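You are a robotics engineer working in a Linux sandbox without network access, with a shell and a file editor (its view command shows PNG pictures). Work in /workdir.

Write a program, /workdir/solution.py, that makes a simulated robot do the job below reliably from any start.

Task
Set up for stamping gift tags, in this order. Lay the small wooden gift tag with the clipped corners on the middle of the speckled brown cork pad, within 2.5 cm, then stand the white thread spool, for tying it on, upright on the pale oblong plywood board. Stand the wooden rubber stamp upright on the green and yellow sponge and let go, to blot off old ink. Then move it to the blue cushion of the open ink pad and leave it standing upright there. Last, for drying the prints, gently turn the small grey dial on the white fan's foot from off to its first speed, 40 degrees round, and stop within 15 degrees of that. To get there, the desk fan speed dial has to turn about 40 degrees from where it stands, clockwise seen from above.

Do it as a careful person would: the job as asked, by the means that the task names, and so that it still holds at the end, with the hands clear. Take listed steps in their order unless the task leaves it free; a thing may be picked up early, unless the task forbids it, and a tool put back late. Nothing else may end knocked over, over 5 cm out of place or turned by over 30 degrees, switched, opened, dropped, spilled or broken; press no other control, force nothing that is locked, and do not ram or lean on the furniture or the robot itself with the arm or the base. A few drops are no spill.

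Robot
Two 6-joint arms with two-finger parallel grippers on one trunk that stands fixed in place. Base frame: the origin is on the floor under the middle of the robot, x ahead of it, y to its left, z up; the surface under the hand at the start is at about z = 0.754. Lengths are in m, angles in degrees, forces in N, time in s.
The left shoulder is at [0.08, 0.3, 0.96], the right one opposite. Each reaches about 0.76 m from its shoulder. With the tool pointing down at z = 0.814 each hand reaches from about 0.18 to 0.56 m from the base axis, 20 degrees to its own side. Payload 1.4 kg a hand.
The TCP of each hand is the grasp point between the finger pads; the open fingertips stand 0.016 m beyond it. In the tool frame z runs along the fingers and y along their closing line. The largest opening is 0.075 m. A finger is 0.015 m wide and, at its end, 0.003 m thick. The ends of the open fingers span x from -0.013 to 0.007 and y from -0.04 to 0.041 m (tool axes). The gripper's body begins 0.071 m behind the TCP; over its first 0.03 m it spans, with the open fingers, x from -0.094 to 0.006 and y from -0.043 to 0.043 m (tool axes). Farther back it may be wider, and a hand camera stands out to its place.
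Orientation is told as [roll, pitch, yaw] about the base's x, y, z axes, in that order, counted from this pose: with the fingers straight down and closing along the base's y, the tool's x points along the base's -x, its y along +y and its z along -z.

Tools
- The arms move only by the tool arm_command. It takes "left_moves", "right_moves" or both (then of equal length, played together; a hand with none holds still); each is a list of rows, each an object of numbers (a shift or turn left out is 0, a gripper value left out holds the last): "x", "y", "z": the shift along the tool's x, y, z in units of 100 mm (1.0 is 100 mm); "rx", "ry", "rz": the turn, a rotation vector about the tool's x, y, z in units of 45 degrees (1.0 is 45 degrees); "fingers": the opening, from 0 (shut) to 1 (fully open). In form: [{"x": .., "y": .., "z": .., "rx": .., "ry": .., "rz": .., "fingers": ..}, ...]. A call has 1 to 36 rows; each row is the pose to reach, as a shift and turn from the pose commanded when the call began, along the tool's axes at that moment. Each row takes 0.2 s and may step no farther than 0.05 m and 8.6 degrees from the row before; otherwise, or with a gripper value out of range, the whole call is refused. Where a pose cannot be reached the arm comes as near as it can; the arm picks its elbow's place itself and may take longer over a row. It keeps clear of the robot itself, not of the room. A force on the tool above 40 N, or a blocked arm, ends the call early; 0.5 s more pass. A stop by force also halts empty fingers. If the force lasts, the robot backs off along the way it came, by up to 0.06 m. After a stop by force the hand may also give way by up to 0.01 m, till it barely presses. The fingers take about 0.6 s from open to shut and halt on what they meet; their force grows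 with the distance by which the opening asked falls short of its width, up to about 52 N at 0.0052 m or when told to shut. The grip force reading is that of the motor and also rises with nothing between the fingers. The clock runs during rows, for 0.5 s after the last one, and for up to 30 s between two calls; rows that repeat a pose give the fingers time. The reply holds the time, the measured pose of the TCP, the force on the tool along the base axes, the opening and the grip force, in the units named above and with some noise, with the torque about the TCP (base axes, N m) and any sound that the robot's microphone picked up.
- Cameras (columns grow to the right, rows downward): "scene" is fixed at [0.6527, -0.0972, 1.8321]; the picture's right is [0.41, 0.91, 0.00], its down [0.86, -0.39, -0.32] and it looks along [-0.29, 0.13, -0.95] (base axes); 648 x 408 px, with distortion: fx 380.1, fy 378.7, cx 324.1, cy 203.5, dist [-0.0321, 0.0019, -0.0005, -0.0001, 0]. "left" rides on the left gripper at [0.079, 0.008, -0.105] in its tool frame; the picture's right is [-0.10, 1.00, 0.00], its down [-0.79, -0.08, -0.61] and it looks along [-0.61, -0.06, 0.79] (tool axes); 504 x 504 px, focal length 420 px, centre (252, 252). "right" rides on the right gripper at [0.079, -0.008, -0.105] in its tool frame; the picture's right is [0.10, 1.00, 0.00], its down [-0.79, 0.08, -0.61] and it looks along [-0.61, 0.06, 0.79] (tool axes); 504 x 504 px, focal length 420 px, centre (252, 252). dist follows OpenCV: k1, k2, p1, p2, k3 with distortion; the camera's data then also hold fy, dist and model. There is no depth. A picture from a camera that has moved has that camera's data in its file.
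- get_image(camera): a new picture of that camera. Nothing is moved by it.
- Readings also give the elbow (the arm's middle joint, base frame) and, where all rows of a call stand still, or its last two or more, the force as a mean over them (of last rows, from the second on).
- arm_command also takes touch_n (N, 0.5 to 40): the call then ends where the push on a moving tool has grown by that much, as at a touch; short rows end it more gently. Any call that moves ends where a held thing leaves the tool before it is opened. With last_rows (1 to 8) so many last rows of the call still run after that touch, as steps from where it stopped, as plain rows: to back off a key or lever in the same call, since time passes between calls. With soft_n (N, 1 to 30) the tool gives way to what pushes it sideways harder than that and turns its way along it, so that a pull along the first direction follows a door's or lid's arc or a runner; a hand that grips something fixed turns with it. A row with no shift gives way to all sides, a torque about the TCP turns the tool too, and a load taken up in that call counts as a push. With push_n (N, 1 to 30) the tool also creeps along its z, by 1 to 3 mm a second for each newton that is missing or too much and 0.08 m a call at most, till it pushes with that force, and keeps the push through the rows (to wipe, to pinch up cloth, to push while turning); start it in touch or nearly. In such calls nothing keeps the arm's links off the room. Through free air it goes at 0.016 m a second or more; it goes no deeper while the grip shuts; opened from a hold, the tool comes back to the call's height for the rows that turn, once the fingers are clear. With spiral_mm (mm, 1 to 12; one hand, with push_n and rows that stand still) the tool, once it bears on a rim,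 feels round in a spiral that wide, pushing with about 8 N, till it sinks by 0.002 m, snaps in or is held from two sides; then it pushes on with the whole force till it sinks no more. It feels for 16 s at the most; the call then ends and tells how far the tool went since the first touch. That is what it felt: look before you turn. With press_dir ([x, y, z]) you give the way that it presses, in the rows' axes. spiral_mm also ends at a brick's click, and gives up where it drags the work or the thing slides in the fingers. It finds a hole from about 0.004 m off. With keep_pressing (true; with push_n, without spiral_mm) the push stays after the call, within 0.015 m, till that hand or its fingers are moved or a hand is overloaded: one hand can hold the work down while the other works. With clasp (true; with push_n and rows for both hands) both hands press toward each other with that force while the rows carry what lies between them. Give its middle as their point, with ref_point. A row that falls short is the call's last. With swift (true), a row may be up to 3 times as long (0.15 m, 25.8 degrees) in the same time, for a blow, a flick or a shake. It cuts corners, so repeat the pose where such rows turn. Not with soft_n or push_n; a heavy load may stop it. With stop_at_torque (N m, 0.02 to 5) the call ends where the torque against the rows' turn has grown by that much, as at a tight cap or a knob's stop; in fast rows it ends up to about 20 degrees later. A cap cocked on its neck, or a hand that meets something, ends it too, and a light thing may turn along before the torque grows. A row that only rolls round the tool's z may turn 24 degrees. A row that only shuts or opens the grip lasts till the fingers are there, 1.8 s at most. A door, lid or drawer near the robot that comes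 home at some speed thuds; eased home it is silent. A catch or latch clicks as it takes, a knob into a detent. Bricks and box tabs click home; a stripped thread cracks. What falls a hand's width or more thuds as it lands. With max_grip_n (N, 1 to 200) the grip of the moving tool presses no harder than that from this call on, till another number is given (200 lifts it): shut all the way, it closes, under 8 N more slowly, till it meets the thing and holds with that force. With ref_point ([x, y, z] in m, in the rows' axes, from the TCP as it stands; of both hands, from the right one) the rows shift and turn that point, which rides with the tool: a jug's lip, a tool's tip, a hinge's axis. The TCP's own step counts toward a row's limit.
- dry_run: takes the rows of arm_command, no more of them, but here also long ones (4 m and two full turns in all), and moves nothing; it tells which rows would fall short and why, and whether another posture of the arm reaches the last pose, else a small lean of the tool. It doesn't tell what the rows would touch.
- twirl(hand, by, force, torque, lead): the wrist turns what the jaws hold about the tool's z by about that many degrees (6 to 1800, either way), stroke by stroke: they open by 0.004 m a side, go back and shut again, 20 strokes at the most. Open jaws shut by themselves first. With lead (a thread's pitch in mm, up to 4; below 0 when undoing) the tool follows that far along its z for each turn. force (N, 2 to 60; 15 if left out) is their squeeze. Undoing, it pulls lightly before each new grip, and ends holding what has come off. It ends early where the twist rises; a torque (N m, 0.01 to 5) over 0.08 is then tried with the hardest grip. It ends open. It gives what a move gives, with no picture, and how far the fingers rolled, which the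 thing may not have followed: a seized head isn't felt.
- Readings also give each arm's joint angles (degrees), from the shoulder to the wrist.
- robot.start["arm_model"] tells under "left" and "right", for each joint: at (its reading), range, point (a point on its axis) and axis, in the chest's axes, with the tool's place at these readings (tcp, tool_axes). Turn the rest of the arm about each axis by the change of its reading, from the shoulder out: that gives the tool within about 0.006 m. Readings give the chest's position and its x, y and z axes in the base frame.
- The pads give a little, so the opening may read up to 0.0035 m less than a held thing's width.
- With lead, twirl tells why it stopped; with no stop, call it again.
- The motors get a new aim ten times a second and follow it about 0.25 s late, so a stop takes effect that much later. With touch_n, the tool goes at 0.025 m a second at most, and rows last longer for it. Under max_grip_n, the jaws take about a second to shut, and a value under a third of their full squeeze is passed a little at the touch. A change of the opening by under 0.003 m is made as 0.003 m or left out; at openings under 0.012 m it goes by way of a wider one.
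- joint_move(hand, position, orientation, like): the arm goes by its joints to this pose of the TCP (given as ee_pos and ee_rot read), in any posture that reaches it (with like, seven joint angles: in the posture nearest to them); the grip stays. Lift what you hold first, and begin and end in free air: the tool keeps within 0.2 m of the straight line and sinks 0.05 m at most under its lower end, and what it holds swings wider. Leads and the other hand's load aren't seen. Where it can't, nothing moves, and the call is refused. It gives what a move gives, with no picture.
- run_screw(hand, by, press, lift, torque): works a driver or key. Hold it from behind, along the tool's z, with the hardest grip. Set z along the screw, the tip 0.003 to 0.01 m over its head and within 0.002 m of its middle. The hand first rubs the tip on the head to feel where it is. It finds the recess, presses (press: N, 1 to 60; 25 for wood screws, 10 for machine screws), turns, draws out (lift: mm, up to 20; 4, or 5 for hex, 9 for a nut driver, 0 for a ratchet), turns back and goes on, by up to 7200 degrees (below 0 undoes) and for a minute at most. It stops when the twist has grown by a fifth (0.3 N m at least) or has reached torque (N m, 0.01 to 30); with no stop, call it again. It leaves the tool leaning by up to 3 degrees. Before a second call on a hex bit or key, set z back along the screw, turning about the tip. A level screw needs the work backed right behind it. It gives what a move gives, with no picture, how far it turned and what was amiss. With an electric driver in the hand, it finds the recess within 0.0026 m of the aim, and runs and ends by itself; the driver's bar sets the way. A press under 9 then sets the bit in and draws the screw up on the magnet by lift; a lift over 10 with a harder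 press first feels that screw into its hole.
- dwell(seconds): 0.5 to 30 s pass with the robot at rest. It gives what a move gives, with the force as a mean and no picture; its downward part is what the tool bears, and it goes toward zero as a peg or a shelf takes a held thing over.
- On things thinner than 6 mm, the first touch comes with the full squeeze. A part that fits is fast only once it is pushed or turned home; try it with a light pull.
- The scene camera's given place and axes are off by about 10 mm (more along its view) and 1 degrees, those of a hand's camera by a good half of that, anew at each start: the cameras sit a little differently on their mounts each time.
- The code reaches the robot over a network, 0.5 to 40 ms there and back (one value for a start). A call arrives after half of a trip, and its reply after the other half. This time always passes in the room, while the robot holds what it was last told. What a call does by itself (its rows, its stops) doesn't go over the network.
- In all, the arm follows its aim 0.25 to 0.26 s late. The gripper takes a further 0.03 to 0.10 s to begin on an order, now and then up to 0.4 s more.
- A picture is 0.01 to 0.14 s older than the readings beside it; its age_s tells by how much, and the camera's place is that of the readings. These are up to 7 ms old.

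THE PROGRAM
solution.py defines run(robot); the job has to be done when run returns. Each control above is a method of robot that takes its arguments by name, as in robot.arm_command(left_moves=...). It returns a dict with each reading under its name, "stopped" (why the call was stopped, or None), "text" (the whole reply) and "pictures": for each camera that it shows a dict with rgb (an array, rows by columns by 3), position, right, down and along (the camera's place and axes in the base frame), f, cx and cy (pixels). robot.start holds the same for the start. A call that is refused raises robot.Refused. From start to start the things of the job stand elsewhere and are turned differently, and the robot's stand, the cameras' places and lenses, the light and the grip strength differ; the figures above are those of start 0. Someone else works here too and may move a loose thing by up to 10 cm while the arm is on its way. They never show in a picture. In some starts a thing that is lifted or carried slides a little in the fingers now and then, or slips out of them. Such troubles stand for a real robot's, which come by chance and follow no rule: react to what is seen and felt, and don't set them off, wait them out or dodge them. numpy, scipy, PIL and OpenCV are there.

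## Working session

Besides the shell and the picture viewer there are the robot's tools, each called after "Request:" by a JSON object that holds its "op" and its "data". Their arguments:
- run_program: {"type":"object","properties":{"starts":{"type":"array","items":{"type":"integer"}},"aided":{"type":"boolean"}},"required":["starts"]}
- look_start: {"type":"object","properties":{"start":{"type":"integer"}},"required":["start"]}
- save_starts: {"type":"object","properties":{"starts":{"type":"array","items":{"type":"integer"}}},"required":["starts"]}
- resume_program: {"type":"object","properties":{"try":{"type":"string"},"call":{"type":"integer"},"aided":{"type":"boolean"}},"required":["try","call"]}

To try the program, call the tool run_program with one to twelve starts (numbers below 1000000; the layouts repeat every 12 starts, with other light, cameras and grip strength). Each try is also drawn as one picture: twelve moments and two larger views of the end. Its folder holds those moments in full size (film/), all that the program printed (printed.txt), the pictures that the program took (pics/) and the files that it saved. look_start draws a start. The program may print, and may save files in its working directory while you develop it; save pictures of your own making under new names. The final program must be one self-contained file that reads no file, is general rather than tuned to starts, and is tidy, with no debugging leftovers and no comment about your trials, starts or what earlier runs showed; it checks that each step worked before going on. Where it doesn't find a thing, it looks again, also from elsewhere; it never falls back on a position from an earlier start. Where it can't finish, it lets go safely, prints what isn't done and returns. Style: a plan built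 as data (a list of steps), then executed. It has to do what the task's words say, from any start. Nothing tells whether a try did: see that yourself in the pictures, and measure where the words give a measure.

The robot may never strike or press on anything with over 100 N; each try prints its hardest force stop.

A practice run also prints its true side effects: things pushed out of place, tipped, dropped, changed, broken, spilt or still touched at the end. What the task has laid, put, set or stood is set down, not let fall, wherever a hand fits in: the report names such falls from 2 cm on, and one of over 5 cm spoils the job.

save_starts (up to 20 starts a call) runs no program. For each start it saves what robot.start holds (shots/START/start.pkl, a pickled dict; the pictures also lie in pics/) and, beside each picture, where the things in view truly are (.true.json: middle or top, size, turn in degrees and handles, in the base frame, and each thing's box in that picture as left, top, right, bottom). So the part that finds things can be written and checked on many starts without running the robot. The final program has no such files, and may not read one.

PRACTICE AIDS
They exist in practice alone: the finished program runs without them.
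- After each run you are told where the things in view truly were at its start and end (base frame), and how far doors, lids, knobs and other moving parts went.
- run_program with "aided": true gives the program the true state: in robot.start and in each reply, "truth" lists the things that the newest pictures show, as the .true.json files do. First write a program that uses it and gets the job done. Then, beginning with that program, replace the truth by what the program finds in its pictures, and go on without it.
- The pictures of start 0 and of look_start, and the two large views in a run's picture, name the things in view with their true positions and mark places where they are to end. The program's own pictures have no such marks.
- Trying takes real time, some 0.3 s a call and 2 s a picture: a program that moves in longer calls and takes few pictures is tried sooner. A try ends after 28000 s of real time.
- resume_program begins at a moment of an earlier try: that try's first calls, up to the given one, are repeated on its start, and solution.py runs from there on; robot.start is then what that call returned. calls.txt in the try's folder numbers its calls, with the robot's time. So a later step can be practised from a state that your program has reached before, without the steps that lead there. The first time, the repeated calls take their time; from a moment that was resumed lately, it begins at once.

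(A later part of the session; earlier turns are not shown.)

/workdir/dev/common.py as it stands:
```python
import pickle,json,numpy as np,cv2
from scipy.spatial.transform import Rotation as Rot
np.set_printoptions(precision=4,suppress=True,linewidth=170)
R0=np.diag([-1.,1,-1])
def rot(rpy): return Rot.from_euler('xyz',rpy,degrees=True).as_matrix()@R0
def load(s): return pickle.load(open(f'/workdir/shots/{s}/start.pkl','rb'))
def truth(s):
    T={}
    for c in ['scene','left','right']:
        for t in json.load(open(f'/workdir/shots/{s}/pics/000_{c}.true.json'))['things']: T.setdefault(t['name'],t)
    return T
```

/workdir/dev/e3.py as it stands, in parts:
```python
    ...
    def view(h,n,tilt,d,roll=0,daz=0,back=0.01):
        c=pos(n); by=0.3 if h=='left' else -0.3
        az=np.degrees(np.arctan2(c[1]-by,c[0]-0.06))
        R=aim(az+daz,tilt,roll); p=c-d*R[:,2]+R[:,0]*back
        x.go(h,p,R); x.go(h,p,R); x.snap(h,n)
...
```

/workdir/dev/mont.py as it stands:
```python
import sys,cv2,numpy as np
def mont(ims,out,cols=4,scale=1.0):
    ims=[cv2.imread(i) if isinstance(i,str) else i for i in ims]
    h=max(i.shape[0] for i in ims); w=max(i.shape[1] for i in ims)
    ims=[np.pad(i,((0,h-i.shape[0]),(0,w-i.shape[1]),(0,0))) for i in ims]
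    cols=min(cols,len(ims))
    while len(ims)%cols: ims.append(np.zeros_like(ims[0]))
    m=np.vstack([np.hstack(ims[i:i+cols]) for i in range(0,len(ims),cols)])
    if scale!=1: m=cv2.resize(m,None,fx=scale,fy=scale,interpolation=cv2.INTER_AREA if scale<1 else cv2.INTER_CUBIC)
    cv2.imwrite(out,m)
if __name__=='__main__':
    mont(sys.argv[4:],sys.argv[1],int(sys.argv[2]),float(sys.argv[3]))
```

```bash
mkdir -p /workdir/src; cd /workdir/src; cat > a_geometry.py <<'E'
from dataclasses import dataclass, field

import cv2
import numpy as np
from scipy.spatial.transform import Rotation

DEG = np.pi / 180
UP = np.array([0.0, 0.0, 1.0])


# ---------------------------------------------------------------- geometry

def frame(position=(0, 0, 0), rotation=np.eye(3)):
    pose = np.eye(4)
    pose[:3, :3], pose[:3, 3] = rotation, position
    return pose


def turn(axes, *degrees):
    """Pose that turns about the named fixed axes, in that order."""
    return frame(rotation=Rotation.from_euler(axes, degrees, degrees=True).as_matrix().reshape(3, 3))


def twist(six):
    """Pose from a shift and a rotation vector."""
    return frame(six[:3], Rotation.from_rotvec(six[3:]).as_matrix())


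def untwist(pose):
    return np.r_[pose[:3, 3], Rotation.from_matrix(pose[:3, :3]).as_rotvec()]


def apply(pose, points):
    """Points carried by one pose, or by each of a stack of poses."""
    return points @ np.swapaxes(pose[..., :3, :3], -1, -2) + pose[..., None, :3, 3]


def raised(pose, height):
    return frame(height * UP) @ pose


def heading(vector):
    return np.arctan2(vector[1], vector[0]) / DEG


def wrapped(angle, period=360):
    return (angle + period / 2) % period - period / 2


def aim(position, azimuth, tilt=0.0, roll=0.0):
    """Tool pose: fingers down, then leant by `tilt` so that they point toward `azimuth`."""
    return frame(position) @ turn("zyz", roll, -tilt, azimuth) @ turn("y", 180)


inv = np.linalg.inv
norm = np.linalg.norm


# ---------------------------------------------------------------- shapes

def prism(outline, *heights):
    return np.array([[x, y, z] for x, y in outline for z in heights])


def slab(length, width, *heights, corner=0.0):
    arc = np.linspace(0, np.pi / 2, 5 if corner else 1)
    return prism([(i * (length / 2 - corner + corner * np.cos(a)), j * (width / 2 - corner + corner * np.sin(a)))
                  for i in (-1, 1) for j in (-1, 1) for a in arc], *heights)


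def lathe(*profile):
    """Round body from (radius, height) pairs."""
    around = np.linspace(0, 2 * np.pi, 32, endpoint=False)
    return np.array([[r * np.cos(a), r * np.sin(a), z] for r, z in profile for a in around])


@dataclass(eq=False)
class Thing:
    """What a thing looks like. Its frame stands in the middle of its foot, x along its length."""
    name: str
    colour: str
    parts: list             # convex parts that show this colour
    size: tuple             # length, width, height
    period: int = 180       # turn after which it looks the same; 0 if round
    backdrops: tuple = ()   # colours, besides the table's, that it may be seen against


TAG = Thing("gift tag", "pale", [prism([(.05, -.03), (.05, .03), (-.034, .03), (-.05, .014), (-.05, -.014),
                                        (-.034, -.03)], .004)], (.1, .06, .004), 360, ("tan",))
CORK = Thing("cork pad", "tan", [slab(.09, .07, 0, .018)], (.09, .07, .018))
BOARD = Thing("plywood board", "pale", [slab(.13, .09, .009)], (.13, .09, .009), 180, ("tan",))
SPOOL = Thing("thread spool", "white", [lathe((.014, 0), (.014, .003)), lathe((.012, .003), (.012, .04)),
                                        lathe((.014, .04), (.014, .043))], (.028, .028, .043), 0, ("pale", "tan"))
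SPONGE = Thing("sponge", "green", [slab(.09, .06, .025, .032, corner=.007)], (.09, .06, .032), 180, ("tan",))
INK = Thing("ink cushion", "blue", [slab(.096, .058, .014)], (.096, .058, .014), 180, ("dark",))
STAMP = Thing("rubber stamp", "tan", [slab(.062, .032, .004, .02), lathe((.007, .02), (.007, .04)),
                                      lathe((.007, .038), (.0135, .052), (.0155, .058), (.016, .063), (.015, .068),
                                            (.0125, .0725), (.008, .0765), (.003, .078))],
              (.062, .032, .078), 180, ("green", "blue", "dark"))
FOOT = Thing("fan's foot", "white", [lathe((.11, .002), (.11, .012))], (.22, .22, .036), 0)
DIAL = Thing("speed dial", "grey", [lathe((.0155, 0), (.0145, .014)), slab(.029, .008, .014, .023)],
             (.031, .031, .023), 180, ("white",))
THINGS = (TAG, CORK, BOARD, SPOOL, SPONGE, INK, STAMP, FOOT, DIAL)
E
cat > c_colours.py <<'E'
def colour_masks(rgb):
    """The picture, balanced on the table's orange, and a mask for each material."""
    image = cv2.GaussianBlur(rgb.astype(np.float32), (0, 0), 0.8)
    orange = (image[..., 1] < 0.5 * image[..., 0]) & (image[..., 0] > 110)
    if orange.mean() > 0.02:
        gain = np.array([220, 86, 58]) / np.median(image[orange], axis=0)
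        image *= np.sqrt(gain * gain[0]).astype(np.float32)
    r, g, b = np.moveaxis(image + 1, 2, 0)
    dark = np.maximum(r, np.maximum(g, b)) < 85
    table = (g - 0.5 * b < 0.34 * r) & (g < 0.62 * r) & ~dark
    warm = ~table & ~dark & (g < 1.08 * r)
    wood = warm & (b < 0.86 * g)
    pale = wood & (g + b > 1.43 * r)
    neutral = warm & ~wood & (b < 1.2 * r)
    return image, {
        "table": table, "dark": dark, "pale": pale, "tan": wood & ~pale, "white": neutral & (r > 100),
        "green": (g > 1.25 * r) & (g > 1.15 * b), "blue": (b > 1.55 * r) & (b > 1.3 * g)}
E
cd ../dev; cat > cls.py <<'E'
from common import *
from mont import mont
exec(open('../src/c_colours.py').read())
PAL=dict(table=(40,40,120),dark=(0,0,0),pale=(120,255,255),tan=(0,140,220),white=(255,255,255),green=(0,200,0),blue=(255,80,0),grey=(200,0,200))
def paint(rgb):
    im,m=colour_masks(rgb); o=np.full(rgb.shape,110,np.uint8)
    for k,v in m.items(): o[v]=PAL[k]
    return o
if __name__=='__main__':
    ims=[]
    for s,idx in ((2,(9,11,14,24,25,28)),(8,(8,11,16,25,27,30)),(10,(6,10,14,23,29,31))):
        st,log=pickle.load(open(f'../runs/004_start{s}/log.pkl','rb'))
        ims+=[paint(log[i]['pic']['rgb']) for i in idx]
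    mont(ims,'../v/a.png',6,0.6)
    mont([paint(load(s)['pictures']['scene']['rgb']) for s in (9,32,14,3,49,48)],'../v/b.png',3,0.9)
E
python3 cls.py
```

```text
(no output)
```

View /workdir/v/a.png

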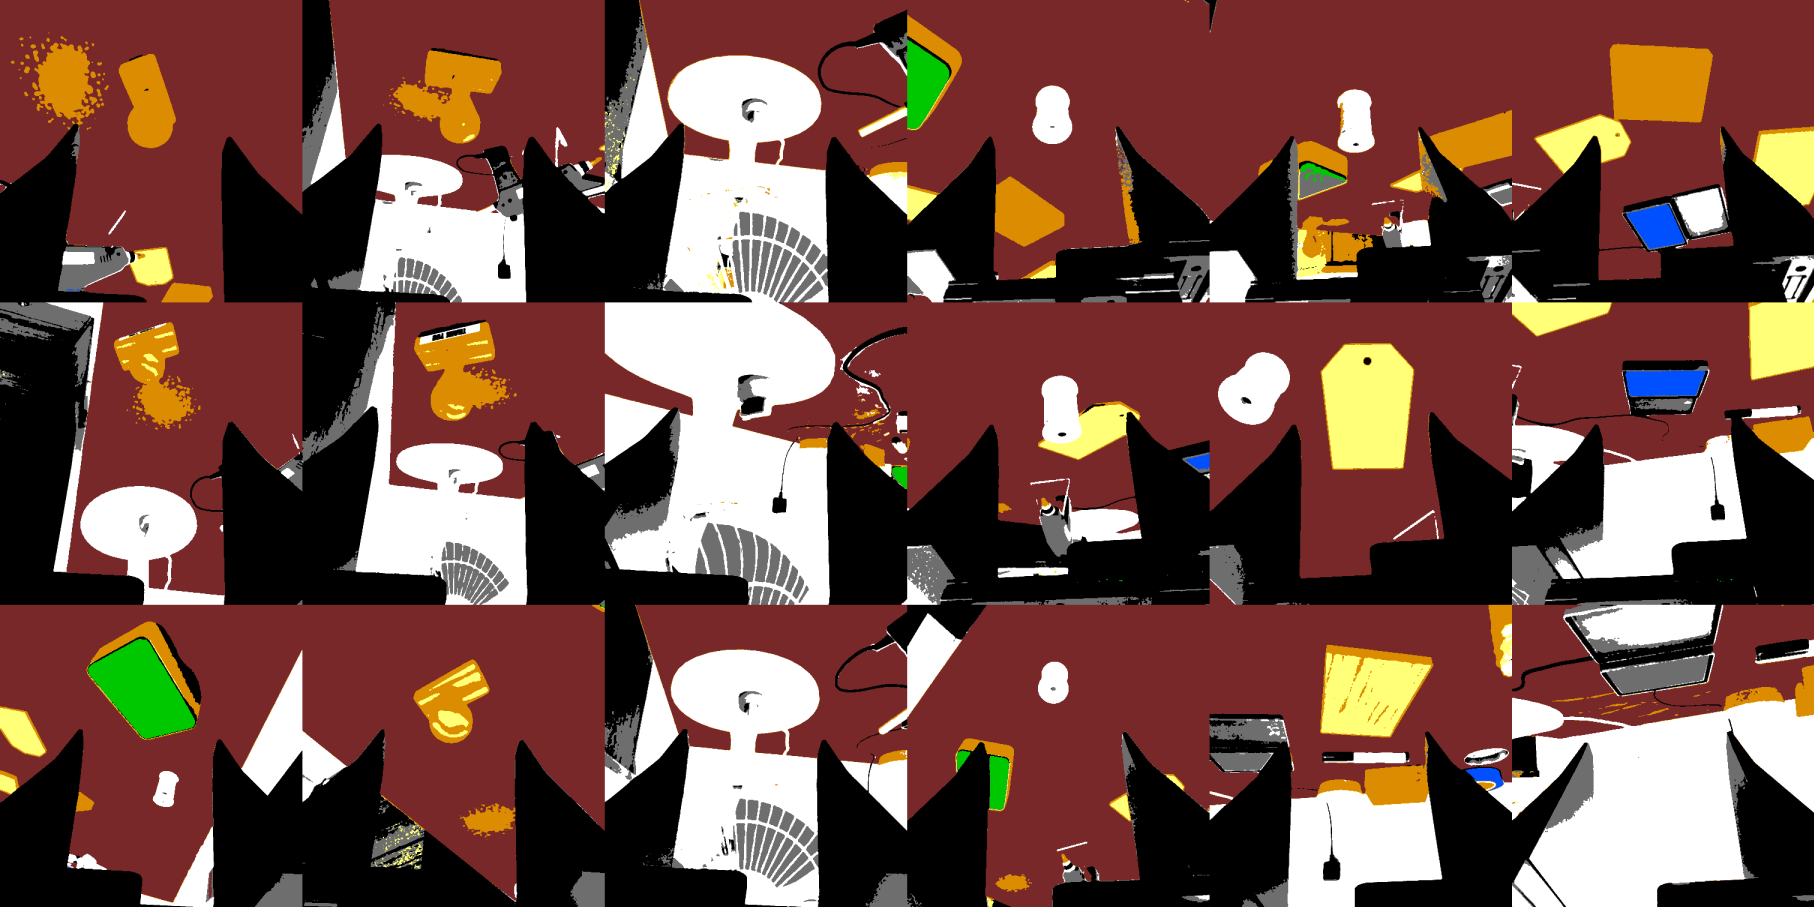

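View /workdir/v/b.png

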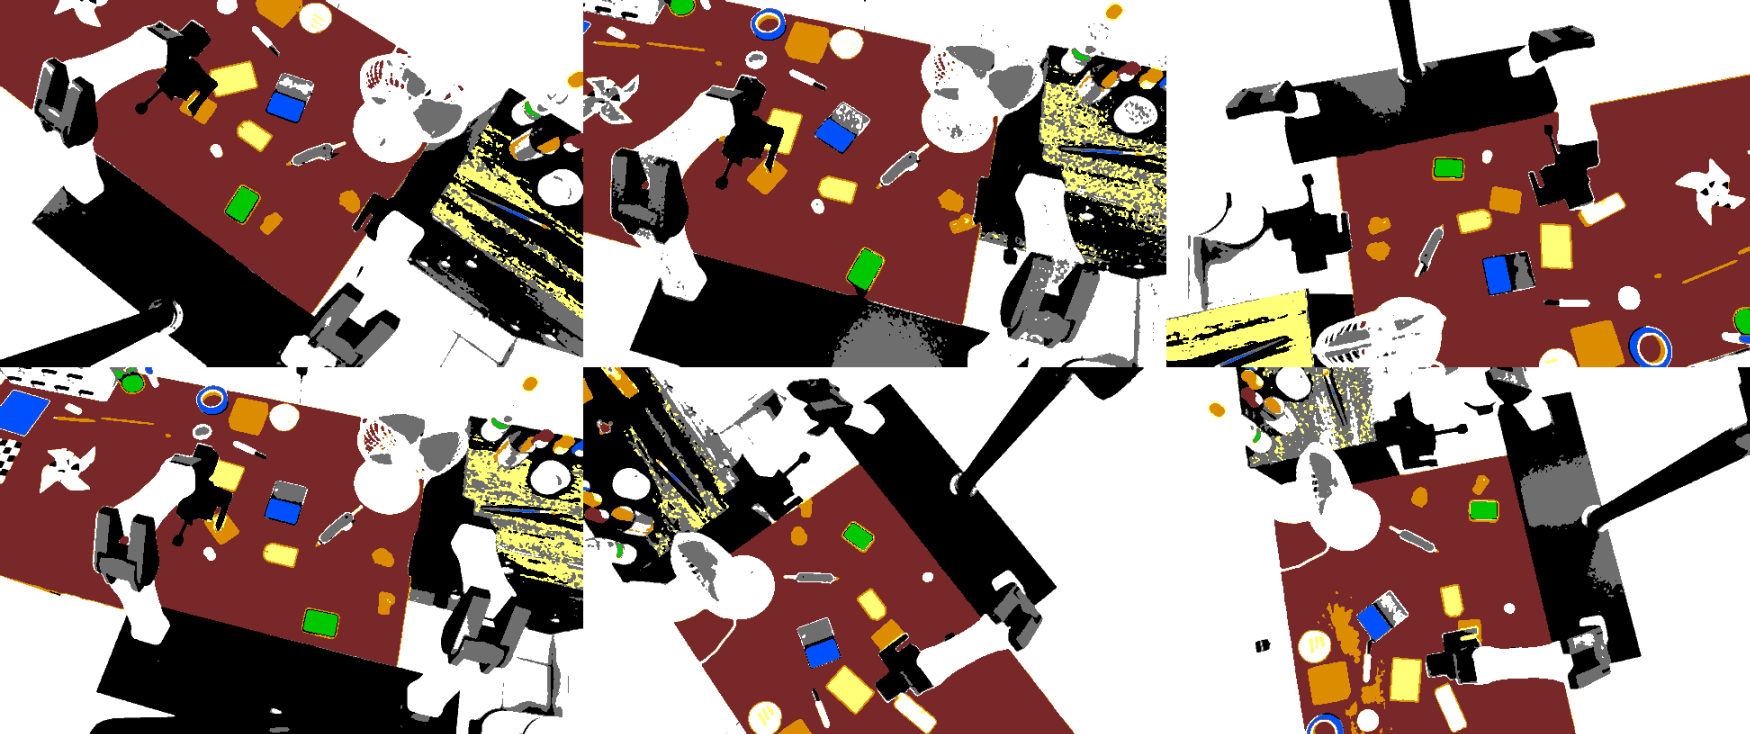

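```bash
cd /workdir/src; cat > b_kinematics.py <<'E'


# ---------------------------------------------------------------- kinematics

class Chain:
    """One arm's kinematics; every method takes a stack of postures (radians) or poses."""

    def __init__(self, start, hand):
        model = start["arm_model"][hand]
        chest = frame(start["chest position"], np.array(start["chest axes"]).T)
        self.joints = [k for k, (low, high) in enumerate(model["range"]) if high > low]
        self.zero = np.array(model["at"])[self.joints] * DEG
        self.low, self.high = np.array(model["range"])[self.joints].T * DEG
        axes = np.array(model["axis"])[self.joints] @ chest[:3, :3].T
        self.axes = axes / norm(axes, axis=1, keepdims=True)
        self.points = apply(chest, np.array(model["point"])[self.joints])
        self.tool = chest @ frame(model["tcp"], Rotation.from_matrix(np.array(model["tool_axes"]).T).as_matrix())
        self.base = self.points[0]

    def links(self, q):
        """How each link is displaced from the model's posture."""
        q = np.atleast_2d(q)
        turns = Rotation.from_rotvec(((q - self.zero)[..., None] * self.axes).reshape(-1, 3)).as_matrix()
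        links = np.zeros((len(q), 6, 4, 4))
        links[..., :3, :3], links[..., 3, 3] = turns.reshape(-1, 6, 3, 3), 1
        links[..., :3, 3] = self.points - np.einsum("nkij,kj->nki", links[..., :3, :3], self.points)
        for k in range(1, 6):
            links[:, k] = links[:, k - 1] @ links[:, k]
        return links

    def forward(self, q):
        poses = self.links(q)[:, 5] @ self.tool
        return poses if np.ndim(q) == 2 else poses[0]

    def inverse(self, poses):
        """Elbow-up postures for the poses, and how far each stays from the joints' ends (below 0: not reached)."""
        poses = np.reshape(poses, (-1, 4, 4))
        wrist = apply(poses, apply(inv(self.tool), self.points[5:]))[:, 0] - self.base
        azimuth = np.arctan2(wrist[:, 1], wrist[:, 0])
        spin = np.arctan2(poses[:, 1, 1], poses[:, 0, 1]) - np.pi / 2 - azimuth
        q = np.tile(np.radians([0.0, 30, 90, 40, 90, 0]), (len(poses), 1))
        q[:, 0] = azimuth * np.sign(self.axes[0, 2])
        q[:, 5] = wrapped(spin, 2 * np.pi) * np.sign(self.axes[5, 2])
        for _ in range(25):
            links = self.links(q)
            tool = links[:, 5] @ self.tool
            axes = np.einsum("nkij,kj->nki", links[..., :3, :3], self.axes)
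            points = np.einsum("nkij,kj->nki", links[..., :3, :3], self.points) + links[..., :3, 3]
            miss = np.c_[poses[:, :3, 3] - tool[:, :3, 3],
                         0.2 * Rotation.from_matrix(poses[:, :3, :3] @ np.swapaxes(tool[:, :3, :3], 1, 2)).as_rotvec()]
            jacobian = np.concatenate([np.cross(axes, tool[:, None, :3, 3] - points), 0.2 * axes], axis=2)
            step = np.linalg.solve(jacobian @ np.swapaxes(jacobian, 1, 2) + 1e-5 * np.eye(6),
                                   jacobian @ miss[..., None])[..., 0]
            q = np.clip(q + step / np.maximum(1, np.abs(step).max(axis=1, keepdims=True) / 0.4), self.low, self.high)
        room = np.minimum(q - self.low, self.high - q).min(axis=1) / DEG
        return q, np.where(norm(miss, axis=1) < 3e-4, room, -1.0)
E
cat > c_colours.py <<'E'


# ---------------------------------------------------------------- pictures

def colour_masks(rgb):
    """The picture, balanced on the table's orange, and a mask for each material."""
    image = cv2.GaussianBlur(rgb.astype(np.float32), (0, 0), 0.8)
    glare = image[..., 0] > 245
    orange = (image[..., 1] < 0.5 * image[..., 0]) & (image[..., 0] > 110)
    if orange.mean() > 0.02:
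        gain = np.array([220, 86, 58]) / np.median(image[orange], axis=0)
        image *= np.sqrt(gain * gain[0]).astype(np.float32)
    r, g, b = np.moveaxis(image + 1, 2, 0)
    green = (g > 1.15 * r) & (g > 1.1 * b)
    blue = (b > 1.25 * r) & (b > 1.12 * g) & (b > 80)
    dark = (np.maximum(r, np.maximum(g, b)) < 85) & ~green & ~blue
    table = ((g - 0.5 * b < 0.34 * r) | glare) & (g < 0.62 * r) & ~dark
    warm = ~table & ~dark & (g < 1.08 * r)
    wood = warm & (b < 0.86 * g)
    pale = wood & (g + b > 1.41 * r) & (r > 125)
    neutral = warm & ~wood & (b < 1.2 * r)
    grey = (neutral | dark) & (g < 0.72 * cv2.morphologyEx(g, cv2.MORPH_CLOSE, np.ones((1, 121), np.uint8)))
    return image, {"table": table, "dark": dark, "wood": wood, "pale": pale, "tan": wood & ~pale, "green": green,
                   "blue": blue, "white": neutral & (r > 100), "grey": grey, "light": ~grey & ~dark}


@dataclass(eq=False)
class View:
    """One picture, with the readings that it was taken at."""
    camera: str
    lens: dict
    posture: np.ndarray = None
    reading: np.ndarray = None
    gap: float = 0.0

    def __post_init__(self):
        self.image, self.masks = colour_masks(self.lens["rgb"])
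        self.hidden = np.zeros(self.image.shape[:2], np.uint8)
        self.focal = np.array([self.lens["f"], self.lens.get("fy", self.lens["f"])])
        self.middle = np.array([self.lens["cx"], self.lens["cy"]]) - 0.5
        self.radial = np.asarray(self.lens.get("dist", (0, 0)))[:2]

    def stretch(self, flat):
        r2 = np.minimum((flat ** 2).sum(axis=-1, keepdims=True), 2.0)
        return 1 + self.radial[0] * r2 + self.radial[1] * r2 ** 2

    def project(self, points):
        """Pixels of points that are given in the camera's frame."""
        flat = points[..., :2] / np.maximum(points[..., 2:], 0.01)
        return flat * self.stretch(flat) * self.focal + self.middle

    def on_level(self, eye, pixels, height):
        """Where the pixels' rays from the camera pose `eye` come down to a height."""
        seen = flat = (np.asarray(pixels) - self.middle) / self.focal
        for _ in range(3):
            flat = seen / self.stretch(flat)
        rays = np.concatenate([flat, np.ones_like(flat[..., :1])], axis=-1) @ eye[:3, :3].T
        return eye[:3, 3] + rays * (height - eye[2, 3]) / np.minimum(rays[..., 2:], -1e-3)

    def paint(self, canvas, parts, scale=1.0, corner=(0, 0)):
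        """Fills the outlines of convex parts that are given in the camera's frame."""
        for part in parts:
            pixels = (self.project(part) - corner + 0.5) * scale - 0.5
            cv2.fillConvexPoly(canvas, cv2.convexHull(np.int32(np.round(16 * pixels))), 1, shift=4)
        return canvas

    def evidence(self, thing):
        """+1 where a pixel has the thing's colour, -1 where it shows a backdrop, 0 where it tells nothing."""
        backdrop = np.any([self.masks[colour] for colour in ("table", *thing.backdrops)], axis=0)
        return np.where(self.hidden, 0, np.where(self.masks[thing.colour], 1, -1 * backdrop)).astype(np.float32)


def sample(image, pixels):
    return cv2.remap(image, pixels.astype(np.float32), None, cv2.INTER_LINEAR)


def match(view, evidence, thing, placed, box):
    """Slides the thing's outline (`placed`: its pose in the camera's frame) over a box of the picture.

    Gives the best score (1 at most) and the shift in pixels that it takes."""
    parts = [apply(placed, part) for part in thing.parts]
    pixels = view.project(np.vstack(parts))
    extent = np.ptp(pixels, axis=0)
    scale = min(1.0, 40 / np.sqrt(extent.prod()))
    corner, span = pixels.min(axis=0) - 5 / scale, np.int32(extent * scale) + 11
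    inside = view.paint(np.zeros(span[::-1], np.uint8), parts, scale, corner)
    ring = cv2.dilate(inside, np.ones((9, 9), np.uint8)) - cv2.dilate(inside, np.ones((3, 3), np.uint8))
    weights = np.float32(inside / inside.sum() - ring / ring.sum()) / 2
    origin = box[:2] - span / scale / 2
    patch = cv2.warpAffine(evidence, np.c_[np.eye(2) * scale, (0.5 - origin) * scale - 0.5],
                           tuple(np.int32(box[2:] * scale) + span + 1))
    told = cv2.matchTemplate(np.abs(patch), np.abs(weights), cv2.TM_CCORR)
    scores = cv2.matchTemplate(patch, weights, cv2.TM_CCORR) / np.maximum(told, 0.3 + 0.6 * told)
    _, score, _, where = cv2.minMaxLoc(scores)
    return score, origin + np.array(where) / scale - corner


def outline(view, thing, placed):
    """Points along the thing's outline: where they lie on the thing, their pixels and outward normals."""
    hulls = [(part, view.project(apply(placed, part))) for part in thing.parts]
    orders = [cv2.convexHull(np.float32(pixels), returnPoints=False)[:, 0] for _, pixels in hulls]
    found = []
    for (part, pixels), order in zip(hulls, orders):
        loop = np.r_[order, order[0]]
        sides = np.diff(pixels[loop], axis=0)
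        run = np.r_[0, np.cumsum(norm(sides, axis=1))]
        stops = np.arange(1, run[-1], max(2.5, run[-1] / 110))
        side = np.searchsorted(run, stops) - 1
        points = np.column_stack([np.interp(stops, run, part[loop, k]) for k in range(3)])
        at = view.project(apply(placed, points))
        normals = sides[side][:, ::-1] * [1, -1] / norm(sides[side], axis=1, keepdims=True)
        others = [np.float32(p[o]) for (_, p), o in zip(hulls, orders) if p is not pixels]
        free = [all(cv2.pointPolygonTest(other, tuple(spot), False) < 0 for other in others)
                for spot in at + 2.5 * normals]
        found.append(np.c_[points, at, normals][np.array(free, bool)])
    found = np.vstack(found)
    return found[:, :3], found[:, 3:5], found[:, 5:]


def edges(view, evidence, thing, placed, reach):
    """Seeks the thing's real edge within `reach` pixels of its expected outline.

    Gives points on the thing, the edge's pixels, its normals, and how many points could have been told."""
    points, pixels, normals = outline(view, thing, placed)
    steps = np.arange(-reach - 4, reach + 4.1, 0.5)
    lines = pixels[:, None] + steps[:, None] * normals[:, None]
    strips = np.lib.stride_tricks.sliding_window_view(sample(evidence, lines), 17, axis=1)
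    inner, outer = strips[..., :7].mean(axis=2), strips[..., 10:].mean(axis=2)
    jump = inner - outer + 0.3 * (strips[..., 6] - strips[..., 10])
    best = np.argmax(jump - 0.4 * np.abs(steps[8:-8]) / reach, axis=1)
    rows = np.arange(len(best))
    colours = np.lib.stride_tricks.sliding_window_view(sample(view.image, lines), 17, axis=1)[rows, best, :, 3:-3]
    contrast = colours[..., 0] - colours[..., -1]
    share = np.einsum("ncs,nc->ns", colours - colours[..., -1:], contrast) / (1 + (contrast ** 2).sum(axis=1))[:, None]
    shift = steps[best + 3] + 0.5 * (np.clip(share, 0, 1).sum(axis=1) - 0.5)
    good = (inner[rows, best] > 0.45) & (outer[rows, best] < -0.3)
    here = strips[:, strips.shape[1] // 2]
    telling = good | ((np.abs(here[:, :4]).mean(axis=1) > 0.7) & (np.abs(here[:, -4:]).mean(axis=1) > 0.7))
    return points[good], (pixels + shift[:, None] * normals)[good], normals[good], telling.sum(), len(points)
E
cat > d_world.py <<'E'


# ---------------------------------------------------------------- what is believed

HANDS = ("left", "right")
TABLE = 0.757
FINGERTIP = np.array([0.004, 0.0012, 0.016])    # the corner that the camera sees, from the pad's face
FINGER = [np.array([[x, y, z] for z, xs, thick in layers for x in xs for y in (0, thick)]) for layers in (
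    ((.016, (-.008, .004), .003), (-.01, (-.028, .007), .009)),
    ((-.01, (-.028, .007), .009), (-.045, (-.056, .007), .02)),
    ((-.045, (-.056, .007), .02), (-.066, (-.098, .007), .029)))]
PALM = prism([(x, y) for x in (-.098, .01) for y in (-.07, .07)], -.064, -.1)


def finger_parts(gap):
    return [(part + [0, gap / 2, 0]) * [1, side, 1] for side in (-1, 1) for part in FINGER]


class Belief:
    """Mean and covariance of named groups of unknowns (an iterated Kalman filter)."""

    def __init__(self):
        self.slots, self.mean, self.cov = {}, np.zeros(0), np.zeros((0, 0))

    def reset(self, name, mean, sigma):
        if name not in self.slots:
            self.slots[name] = np.arange(len(mean)) + len(self.mean)
            self.mean, self.cov = np.r_[self.mean, mean], np.pad(self.cov, (0, len(mean)))
        slot = self.slots[name]
        self.cov[slot], self.cov[:, slot] = 0, 0
        self.mean[slot], self.cov[slot, slot] = mean, np.square(sigma)

    def __getitem__(self, name):
        return self.mean[self.slots[name]]

    def copy(self):
        twin = Belief()
        twin.slots, twin.mean, twin.cov = dict(self.slots), self.mean.copy(), self.cov.copy()
        return twin

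    def updated(self, names, misfit, sigma, guess=None):
        """The belief after a measurement, and how much of a surprise that was (chi squared)."""
        slot = np.concatenate([self.slots[name] for name in names])
        prior, spread = self.mean[slot], self.cov[np.ix_(slot, slot)]
        stiffness, after = inv(spread), self.copy()
        if guess is not None:
            after.mean[slot] = guess.mean[slot]
        for _ in range(4):
            error = misfit(after) / sigma
            jacobian = np.empty((len(error), len(slot)))
            for column, index in enumerate(slot):
                after.mean[index] += 1e-6
                jacobian[:, column] = (misfit(after) / sigma - error) / 1e-6
                after.mean[index] -= 1e-6
            usual = max(3 * np.median(np.abs(error)), 1e-3)
            weighted = jacobian.T / (1 + (error / usual) ** 2 * (len(error) > 8))
            posterior = inv(stiffness + weighted @ jacobian)
            after.mean[slot] += posterior @ (stiffness @ (prior - after.mean[slot]) - weighted @ error)
        change, gain = after.mean[slot] - prior, self.cov[:, slot] @ stiffness
        after.mean = self.mean + gain @ change
        after.cov = self.cov + gain @ (posterior - spread) @ gain.T
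        after.cov = (after.cov + after.cov.T) / 2
        return after, change @ stiffness @ change


def lens_pose(picture):
    axes = np.column_stack([picture["right"], picture["down"], picture["along"]])
    return frame(picture["position"], Rotation.from_matrix(axes).as_matrix())


def read_pose(reply, hand):
    return frame(reply[hand + "_ee_pos"]) @ turn("xyz", *reply[hand + "_ee_rot"]) @ turn("y", 180)


class World:
    """Where things are, and how the arms and cameras differ from their readings; every look refines both."""

    def __init__(self, start):
        self.chains = {hand: Chain(start, hand) for hand in HANDS}
        self.mounts = {hand: inv(read_pose(start, hand)) @ lens_pose(start["pictures"][hand]) for hand in HANDS}
        self.mounts["scene"] = lens_pose(start["pictures"]["scene"])
        self.anchors = {}
        self.belief = Belief()
        self.belief.reset("table", [TABLE], [0.005])
        self.belief.reset("scene", np.zeros(6), np.r_[0.012, 0.012, 0.025, [1.2 * DEG] * 3])
        for hand in HANDS:
            self.belief.reset(hand, np.zeros(6), np.r_[0.005, 0.005, 0.012, [0.7 * DEG] * 3])
            self.belief.reset(hand + " joints", np.zeros(6), np.array([1, 1, 1, 2.5, 2, 2]) * DEG)

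    @property
    def table(self):
        return self.belief["table"][0]

    def tool(self, hand, posture, reading, belief=None):
        """The tool's true pose at a reading."""
        read, true = self.chains[hand].forward(np.array([posture, posture + (belief or self.belief)[hand + " joints"]]))
        return true @ inv(read) @ reading

    def eye(self, view, belief=None):
        belief = belief or self.belief
        mount = self.mounts[view.camera] @ twist(belief[view.camera])
        if view.camera == "scene":
            return mount
        return self.tool(view.camera, view.posture, view.reading, belief) @ twist(belief["play"]) @ mount

    def pose(self, thing, belief=None):
        belief = belief or self.belief
        return raised(twist(belief[thing.name]) @ self.anchors[thing], belief["table"][0])

    def admit(self, view):
        """Takes in a new picture: allows for the arm's play, finds the fingertips and masks the hand."""
        if view.camera == "scene":
            return
        self.belief.reset("play", np.zeros(6), np.r_[[0.0004] * 3, [0.15 * DEG] * 3])
        corners = np.array([(FINGERTIP + [0, view.gap / 2, 0]) * [1, side, 1] for side in (-1, 1)])

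        def in_camera(points, belief):
            return apply(inv(self.mounts[view.camera] @ twist(belief[view.camera])), points)

        tips = [fingertip(view, pixel) for pixel in view.project(in_camera(corners, self.belief))]
        if view.gap > 0.07 and all(tip is not None for tip in tips):
            after, surprise = self.belief.updated(
                [view.camera], lambda belief: (view.project(in_camera(corners, belief)) - tips).ravel(), 1.0)
            if surprise < 25:
                self.belief = after
        view.paint(view.hidden, [in_camera(part, self.belief) for part in finger_parts(view.gap)])
        view.hidden = cv2.dilate(view.hidden, np.ones((7, 7), np.uint8))


def fingertip(view, expected):
    """Pixel of a fingertip that stands clear against the table near where it is expected, or None."""
    column, row = np.int32(expected) - 45
    window = np.s_[row:row + 110, column:column + 90]
    count, labels = cv2.connectedComponents(np.uint8(view.image[window][..., 0] < 125))
    label = np.bincount(labels[-1], minlength=2)[1:].argmax() + 1
    finger = labels == label
    top = np.argmax(finger.sum(axis=1) >= 3)
    widths = finger.sum(axis=1)
    if count < 2 or not 5 < top < 85 or not 4 <= widths[top + 3] <= 16 or not 13 <= widths[top + 20] <= 36:
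        return None
    middle = np.nonzero(finger[top + 1:top + 4])[1].mean()
    red = view.image[window][top - 4:top + 4, max(0, round(middle) - 1):round(middle) + 2, 0].mean(axis=1)
    edge = top - 4.5 + np.clip((red - red[-1]) / (red[0] - red[-1] + 1e-6), 0, 1).sum()
    return np.array([column + middle, row + edge])
E
cd ../dev; cat > t1.py <<'E'
from common import *
import glob,time
for f in sorted(glob.glob('../src/[a-d]_*.py')): exec(open(f).read())
st=load(1); w=World(st)
for h in HANDS:
    c=w.chains[h]; rng=np.random.default_rng(0)
    q=rng.uniform(np.radians([-70,-10,10,-60,40,-110]),np.radians([70,70,150,85,140,110]),(500,6))
    T=c.forward(q); keep=T[:,2,2]<-0.2
    t=time.time(); q2,room=c.inverse(T[keep]); print(keep.sum(),(room<0).sum(),(np.abs(q2-q[keep]).max(1)>0.02).sum(),time.time()-t)
    print(np.degrees(q[keep][room<0][:5]))
    print(np.abs(c.forward(c.zero)-read_pose(st,h)).max())
for s in range(0,60,4):
    st=load(s); w=World(st)
    for h in HANDS:
        v=View(h,st['pictures'][h],np.radians(st[h+'_joint angles'])[w.chains[h].joints],read_pose(st,h),st[h+'_finger_gap'])
        w.admit(v)
    print(s,w.belief['left']*1000,w.belief['right']*1000)
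E
python3 t1.py
```

```text
304 0 1 0.036305904388427734
[]
0.0008054522294027734
304 0 1 0.035787105560302734
[]
0.0007828936668443634
0 [-3.5223 -1.2421 11.3073  1.2041 -3.7645  7.541 ] [0. 0. 0. 0. 0. 0.]
4 [-2.5433 -1.3721  8.6755  1.0126 -2.2709  0.8033] [0. 0. 0. 0. 0. 0.]
8 [-1.2164  5.4256  1.521  -4.5401 -1.3072  1.0246] [0. 0. 0. 0. 0. 0.]
12 [ 2.1911  0.3451  9.1844 -0.4313  2.0702 -0.537 ] [0. 0. 0. 0. 0. 0.]
16 [ 2.4352 -2.1899  4.4193  1.539   2.6198 -3.9308] [0. 0. 0. 0. 0. 0.]
20 [-1.6666  0.6573 -2.3831 -0.765  -1.0917 -4.4823] [0. 0. 0. 0. 0. 0.]
24 [ 2.1486  0.2911 -2.318  -0.276   2.0963 -1.1857] [0. 0. 0. 0. 0. 0.]
28 [-3.5396  0.9299  9.0617 -0.6837 -3.5373  3.8433] [0. 0. 0. 0. 0. 0.]
32 [-1.8168 -0.1568 12.9699  0.016  -1.6648  1.5797] [0. 0. 0. 0. 0. 0.]
36 [  4.2654   0.551   -0.8493  -1.0126   5.0833 -10.7525] [0. 0. 0. 0. 0. 0.]
40 [ 1.6286 -3.8126 -1.8148  3.0268  1.8989 -4.7281] [0. 0. 0. 0. 0. 0.]
44 [ 0.156  -0.7661 -5.0195  0.2481  1.0101 -9.5544] [0. 0. 0. 0. 0. 0.]
48 [-2.4789  0.5286 -4.5651 -0.1152 -2.9102  5.4936] [0. 0. 0. 0. 0. 0.]
52 [-1.3144 11.6266 -2.3868 -9.9114 -1.4823  0.8421] [0. 0. 0. 0. 0. 0.]
56 [-3.4095  0.091   4.8286 -0.3249 -2.6633 -3.4738] [0. 0. 0. 0. 0. 0.]
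```

```bash
cd /workdir/src; python3 - <<'E'
s=open('d_world.py').read()
s=s.replace('''        self.anchors = {}
''','')
s=s.replace('''    def pose(self, thing, belief=None):
        belief = belief or self.belief
        return raised(twist(belief[thing.name]) @ self.anchors[thing], belief["table"][0])
''','''    def knows(self, thing):
        return thing in self.belief.slots

    def forget(self, thing):
        self.belief.drop(thing)

    def pose(self, thing, belief=None):
        belief = belief or self.belief
        return raised(resting(belief[thing]), belief["table"][0])

    def support(self, thing, spot, margin=0.004):
        """The known thing that `thing` would rest on at a spot, or None for the table."""
        for other in (SPONGE, CORK, INK, BOARD):
            if thing in (TAG, SPOOL, STAMP) and self.knows(other):
                if np.all(np.abs(apply(inv(self.pose(other)), spot[None])[0, :2]) < np.array(other.size[:2]) / 2 + margin):
                    return other
        return None

    def level(self, support):
        """Height of a support's top over the table."""
        return 0.0 if support is None else self.belief[support][2] + support.size[2]

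    def candidates(self, view, thing, stances, near, within):
        """Places where the picture may show the thing, best first, as (score, stance, state)."""
        eye, evidence = self.eye(view), view.evidence(thing)
        middle = np.vstack(thing.parts).mean(axis=0, keepdims=True)
        height = self.table + thing.stances[0].height + middle[0, 2]

        def attempt(stance, yaw, level, pixel, box):
            state = np.array([0, 0, level + stance.height, yaw * DEG, 0, stance.lean * DEG, stance.spin * DEG])
            offset = apply(resting(state), middle)[0] + self.table * UP
            state[:2] = (view.on_level(eye, pixel, offset[2]) - offset)[:2]
            score, shift = match(view, evidence, thing, inv(eye) @ raised(resting(state), self.table), box)
            state[:2] = (view.on_level(eye, pixel + shift, offset[2]) - offset)[:2]
            return score, stance, state, pixel + shift

        rows, columns = np.nonzero(cv2.morphologyEx(np.uint8(evidence > 0), cv2.MORPH_OPEN, np.ones((3, 3))))
        spots = view.on_level(eye, np.c_[columns, rows], height)
        wanted = norm(spots[:, :2] - near[:2], axis=1) < within + thing.size[0] / 2
        mask = np.zeros(evidence.shape, np.uint8)
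        mask[rows[wanted], columns[wanted]] = 1
        _, _, boxes, centres = cv2.connectedComponentsWithStats(mask)
        found = []
        for box, centre in zip(boxes[1:], centres[1:]):
            spot = view.on_level(eye, centre, height)
            expected = view.project(apply(inv(eye), np.vstack(thing.parts) - middle + spot))
            if box[4] < 0.2 * cv2.contourArea(cv2.convexHull(np.float32(expected))):
                continue
            supports = {self.support(thing, view.on_level(eye, centre, height + rise), 0.02) for rise in (0, 0.03)}
            for support in supports | {None}:
                level = self.level(support)
                for stance in stances:
                    _, _, state, pixel = max((attempt(stance, yaw, level, centre, box[:4])
                                              for yaw in range(0, stance.period or 1, 15)), key=lambda a: a[0])
                    yaws = state[3] / DEG + np.array([0, -6, 6, -12, 12] if stance.period else [0])
                    score, _, state, _ = max((attempt(stance, yaw, level, pixel, np.r_[pixel - 10, 20, 20])
                                              for yaw in yaws), key=lambda a: a[0])
                    under = self.support(thing, apply(resting(state), middle)[0])
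                    if score > 0.55 and under is support:
                        found.append((score, stance, state))
        return sorted(found, key=lambda a: -a[0])

    def measure(self, view, thing, stance, state):
        """Fits the thing's outline from a rough state. Gives (quality, belief, misfit, sigma), or None."""
        evidence, before = view.evidence(thing), self.belief.copy()
        give = thing.give if state[2] - stance.height < 0.002 else 0.002
        before.reset(thing, state, [0.05, 0.05, give, 1.0 if stance.period else 1e-3,
                                    give / thing.size[0], give / thing.size[0] + 0.1 * bool(stance.lean), 1e-3])
        after = before
        per_mm = 0.001 * view.focal[0] / norm(self.pose(thing, before)[:3, 3] - self.eye(view)[:3, 3])
        before.reset("blur", [0.0], [0.3 + 0.25 * per_mm])
        for reach in (round(2 + 3 * per_mm), round(2 + per_mm), 2):
            points, pixels, normals, telling, total = edges(
                view, evidence, thing, inv(self.eye(view, after)) @ self.pose(thing, after), reach)
            if len(points) < max(8, 0.3 * total):
                return None

            def misfit(belief):
                seen = view.project(apply(inv(self.eye(view, belief)) @ self.pose(thing, belief), points))
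                return ((seen - pixels) * normals).sum(axis=1) + belief["blur"]

            sigma = (0.4 + 0.15 * per_mm) * np.sqrt(max(1, len(points) / 14))
            after, surprise = before.updated(self.unknowns(view, thing), misfit, sigma, after)
        inliers = (np.abs(misfit(after)) < 0.7 + 0.5 * per_mm).sum()
        quality = inliers / max(telling, 0.5 * total) - surprise / 150
        return quality, after, misfit, sigma

    @staticmethod
    def unknowns(view, thing):
        arm = [view.camera + " joints", "play"] if view.camera in HANDS else []
        return [view.camera, *arm, "table", "blur", thing]

    def see(self, view, thing, near, within, stances=None):
        """Seeks a thing within some distance of a spot. If it is there, takes that in and says True."""
        fits = []
        for score, stance, state in self.candidates(view, thing, stances or thing.stances[:1], near, within)[:3]:
            if self.knows(thing) and stance.period:
                known = self.belief[thing][3]
                state[3] = known + wrapped(state[3] - known, stance.period * DEG)
            fit = self.measure(view, thing, stance, state)
            if fit and fit[0] > 0.6:
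                fits.append((score + fit[0], *fit[1:]))
        if not fits:
            return False
        _, afresh, misfit, sigma = max(fits, key=lambda fit: fit[0])
        if self.knows(thing):
            self.belief.reset("blur", [0.0], [afresh.prior_blur])
            unmoved, surprise = self.belief.updated(self.unknowns(view, thing), misfit, sigma, afresh)
            if surprise < 30:
                afresh = unmoved
        self.belief = afresh
        return True
''')
s=s.replace('''        before.reset("blur", [0.0], [0.3 + 0.25 * per_mm])
''','''        for belief in (before, self.belief):
            belief.reset("blur", [0.0], [0.3 + 0.25 * per_mm])
''').replace('''            self.belief.reset("blur", [0.0], [afresh.prior_blur])
''','')
s=s.replace('''        if name not in self.slots:
            self.slots[name] = np.arange(len(mean)) + len(self.mean)
            self.mean, self.cov = np.r_[self.mean, mean], np.pad(self.cov, (0, len(mean)))
''','''        if name not in self.slots:
            self.slots[name] = np.arange(len(mean)) + len(self.mean)
            self.mean, self.cov = np.r_[self.mean, mean], np.pad(self.cov, (0, len(mean)))
''')
s=s.replace('''    def knows(self, thing):
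        return thing in self.belief.slots

    def forget(self, thing):
        self.belief.drop(thing)
''','''    def knows(self, thing):
        return thing in self.known
''').replace('''        self.belief = Belief()
''','''        self.known = set()
        self.belief = Belief()
        for thing in THINGS:
            self.belief.reset(thing, np.zeros(7), np.ones(7))
        self.belief.reset("blur", [0.0], [1.0])
        self.belief.reset("play", np.zeros(6), np.ones(6))
''').replace('''        self.belief = afresh
''','''        self.belief = afresh
        self.known.add(thing)
''')
s=s.replace('''def lens_pose(picture):''','''def resting(state):
    """Pose from x, y, height over the table, yaw, two leans and the spin about the thing's own axis."""
    lean = Rotation.from_euler("ZYX", state[3:6]).as_matrix()
    cos, sin = np.cos(state[6]), np.sin(state[6])
    return frame(state[:3], lean @ [[cos, -sin, 0], [sin, cos, 0], [0, 0, 1]])


def lens_pose(picture):''')
open('d_world.py','w').write(s)
s=open('a_geometry.py').read()
s=s[:s.index('@dataclass(eq=False)')]+'''@dataclass(frozen=True)
class Stance:
    """A way in which a thing can rest."""
    period: int             # turn after which it looks the same; 0 if round
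    height: float = 0.0     # of the middle of its foot over what it rests on
    lean: float = 0.0
    spin: float = 0.0


@dataclass(eq=False)
class Thing:
    """What a thing looks like. Its frame stands in the middle of its foot, x along its length."""
    name: str
    size: tuple             # length, width, height
    colour: str
    parts: list             # convex parts that show this colour
    stances: tuple          # upright comes first
    backdrops: tuple = ()   # colours, besides the table's, that it may be seen against
    give: float = 0.0003    # how unsure its height and level are


TAG = Thing("gift tag", (.1, .06, .004), "pale",
            [prism([(.05, -.03), (.05, .03), (-.034, .03), (-.05, .014), (-.05, -.014), (-.034, -.03)], .004)],
            (Stance(360),), ("tan",))
CORK = Thing("cork pad", (.09, .07, .018), "tan", [slab(.09, .07, 0, .018)], (Stance(180),))
BOARD = Thing("plywood board", (.13, .09, .009), "wood", [slab(.13, .09, 0, .009)], (Stance(180),))
SPOOL = Thing("thread spool", (.028, .028, .043), "white",
              [lathe((.014, 0), (.014, .003)), lathe((.012, .003), (.012, .04)), lathe((.014, .04), (.014, .043))],
              (Stance(0), Stance(180, .014, 90)), ("wood", "green", "blue"))
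SPONGE = Thing("sponge", (.09, .06, .032), "green", [slab(.09, .06, .025, .032, corner=.007)],
               (Stance(180),), ("wood", "dark"), 0.001)
INK = Thing("ink cushion", (.096, .058, .014), "blue", [slab(.096, .058, .014)], (Stance(180),), ("dark",), 0.003)
STAMP = Thing("rubber stamp", (.062, .032, .078), "wood",
              [slab(.062, .032, .004, .02), lathe((.007, .02), (.007, .04)),
               lathe((.007, .038), (.0135, .052), (.0155, .058), (.016, .063), (.015, .068), (.0125, .0725),
                     (.008, .0765), (.003, .078))],
              (Stance(180), Stance(360, .016, 90), Stance(360, .035, 110, 90)), ("green", "blue", "dark"))
FOOT = Thing("fan's foot", (.22, .22, .036), "white", [lathe((.11, .002), (.11, .012))], (Stance(0),))
DIAL = Thing("speed dial", (.031, .031, .023), "grey",
             [lathe((.0155, 0), (.0145, .014)), slab(.029, .008, .014, .023)], (Stance(180, .036),), ("light",))
THINGS = (TAG, CORK, BOARD, SPOOL, SPONGE, INK, STAMP, FOOT, DIAL)
'''
open('a_geometry.py','w').write(s)
E
cd ../dev; cat > core.py <<'E'
from common import *
from mont import mont
import glob,time
for f in sorted(glob.glob('/workdir/src/[a-d]_*.py')): exec(compile(open(f).read(),f,'exec'))
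NAMES={TAG:'plywood gift tag',CORK:'cork pad',BOARD:'plywood base board',SPOOL:'thread spool',SPONGE:'sponge',INK:'ink',STAMP:'rubber stamp',FOOT:'desk fan',DIAL:'desk fan speed dial'}
def tpose(T,th):
    t=T.get(NAMES[th])
    if t is None: return None
    c=t.get('centre',t.get('top')); yaw=t.get('yaw',0)
    if th is SPONGE:
        k=np.array(t['corners']); e=[k[1]-k[0],k[2]-k[1]]; yaw=heading(max(e,key=lambda v:norm(v[:2])))
    return np.array([c[0],c[1],yaw])
def mkview(w,cam,pic,st):
    if cam=='scene': v=View(cam,pic)
    else: v=View(cam,pic,np.radians(st[cam+'_joint angles'])[w.chains[cam].joints],read_pose(st,cam),st[cam+'_finger_gap'])
    w.admit(v); return v
def overlay(w,v,things,z=1):
    im=cv2.resize(v.lens['rgb'][...,::-1],None,fx=z,fy=z,interpolation=cv2.INTER_CUBIC)
    for th in things:
        pl=inv(w.eye(v))@w.pose(th)
        if pl[2,3]<0.05: continue
        for p in outline(v,th,pl)[1]: cv2.circle(im,tuple(np.int32(np.clip((p+.5)*z-.5,-1e4,1e4))),0 if z==1 else 1,(255,255,0),-1)
    cs,_=cv2.findContours(v.hidden,cv2.RETR_LIST,cv2.CHAIN_APPROX_NONE)
    cv2.drawContours(im,[np.int32(c*z) for c in cs],-1,(0,255,0))
    return im
E
cat > t2.py <<'E'
from core import *
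import sys
for s in map(int,sys.argv[1:]):
    st,log=pickle.load(open(f'../runs/004_start{s}/log.pkl','rb')); st['pictures']=load(s)['pictures']
    T={t['name']:t for t in st['truth']}; w=World(st); ims=[]
    for i,d in enumerate(log):
        t0=time.time(); v=mkview(w,d['cam'],d['pic'],d['state']); seen=[]
        for th in THINGS:
            if d['cam']=='scene':
                ok=th not in(FOOT,DIAL) and w.see(v,th,np.array([0.45,0.05]),0.45)
            else:
                ok=w.see(v,th,tpose(T,th)[:2],0.05)
            if ok: seen.append(th)
        print(i,d['cam'][0],' '.join(f"{th.name.split()[-1]}:{(w.pose(th)[0,3]-tpose(T,th)[0])*1000:.0f},{(w.pose(th)[1,3]-tpose(T,th)[1])*1000:.0f},{wrapped(w.belief[th][3]/DEG-tpose(T,th)[2],180)*bool(th.stances[0].period):.0f}" for th in seen),f'{time.time()-t0:.1f}s')
        ims.append(overlay(w,v,seen))
    for k in ('left joints','right joints'): print(k,w.belief[k]/DEG)
    for k in ('left','right','scene'): print(k,w.belief[k][:3]*1000,w.belief[k][3:]/DEG)
    print(w.table)
    pickle.dump(ims,open(f'ov{s}.pkl','wb'))
    mont([ims[i] for i in (6,9,11,14,15,24,25,27,28,29,30,32)],'../v/a.png',4,0.95)
E
python3 t2.py 2
```

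```text
0 s tag:-10,15,-0 pad:-7,18,-1 board:-7,18,-0 spool:-9,16,-0 sponge:-10,15,0 cushion:-9,12,-0 stamp:-10,15,-0 0.6s
1 r cushion:-10,1,1 0.1s
2 r tag:-5,6,1 pad:-5,6,-0 cushion:-9,2,1 dial:-3,7,0 0.3s
3 r tag:-5,6,1 pad:-5,7,-0 board:-4,8,0 foot:-1,4,0 dial:2,5,1 0.4s
4 r cushion:-8,1,0 0.2s
5 r pad:-10,6,-0 board:-9,7,0 spool:-10,5,-0 sponge:-11,2,1 0.3s
6 r pad:-26,-1,90 spool:-14,5,-0 sponge:-14,0,1 0.2s
7 r tag:-12,4,0 pad:-10,8,-0 board:-11,7,-0 sponge:-12,4,1 0.3s
8 r stamp:-11,2,0 foot:-13,2,0 dial:-11,3,0 0.2s
9 r tag:-12,5,0 pad:-12,6,-0 stamp:-11,4,-1 0.3s
10 r  0.1s
11 r foot:-15,3,0 dial:-13,5,0 0.2s
12 r stamp:-11,3,-1 foot:-14,2,0 dial:-12,4,0 0.2s
13 r foot:-5,3,0 dial:-3,3,1 0.2s
14 r foot:-3,4,0 dial:-0,3,1 0.2s
15 r dial:4,11,83 0.1s
16 r  0.1s
17 r dial:26,-17,-11 0.1s
18 r dial:13,-11,9 0.1s
19 l tag:-8,1,-1 pad:-7,2,-1 board:-4,3,-1 cushion:-7,-1,-0 0.3s
20 l tag:-8,1,-1 pad:-7,2,-1 board:-4,3,-1 0.3s
21 l tag:-8,1,-1 pad:-7,2,-1 board:-4,3,-1 cushion:-7,-1,-0 0.3s
22 l tag:-8,1,-1 pad:-7,2,-1 board:-4,2,-1 0.3s
23 l tag:-9,3,-0 pad:-8,3,-1 spool:-8,4,-0 sponge:-9,3,0 0.4s
24 l pad:-6,2,-1 spool:-6,4,-0 0.2s
25 l tag:-8,1,-0 pad:-6,2,-1 spool:-6,3,-0 sponge:-18,23,89 0.3s
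26 l tag:-5,-2,-1 0.1s
27 l tag:-5,-2,-1 0.1s
28 l tag:-5,-3,-1 pad:-3,-2,-1 cushion:-4,-7,-1 0.3s
29 l board:-1,-3,-1 cushion:1,-1,-3 0.2s
30 l cushion:-10,-2,-1 0.2s
31 l cushion:-9,1,-1 foot:-3,-9,0 0.2s
32 l tag:-6,-2,-1 sponge:-6,1,-1 stamp:-9,-2,-1 0.3s
33 l tag:-6,-2,-1 sponge:-6,1,-1 stamp:-9,-2,-1 foot:-4,-10,0 0.3s
left joints [ 0.6505 -0.1338 -0.048   1.1905  1.4037  0.8893]
right joints [-0.9468 -0.999   1.4974  1.5222 -0.0933  1.3796]
left [  3.1981  -3.7041 -18.9463] [-0.7616 -0.0498 -0.2133]
right [ 0.6676 -1.6853 15.2998] [ 0.6535 -0.6227 -0.065 ]
scene [ 8.2629  1.6084 11.215 ] [ 0.1767 -0.1327  0.8378]
0.7600999729679396
```

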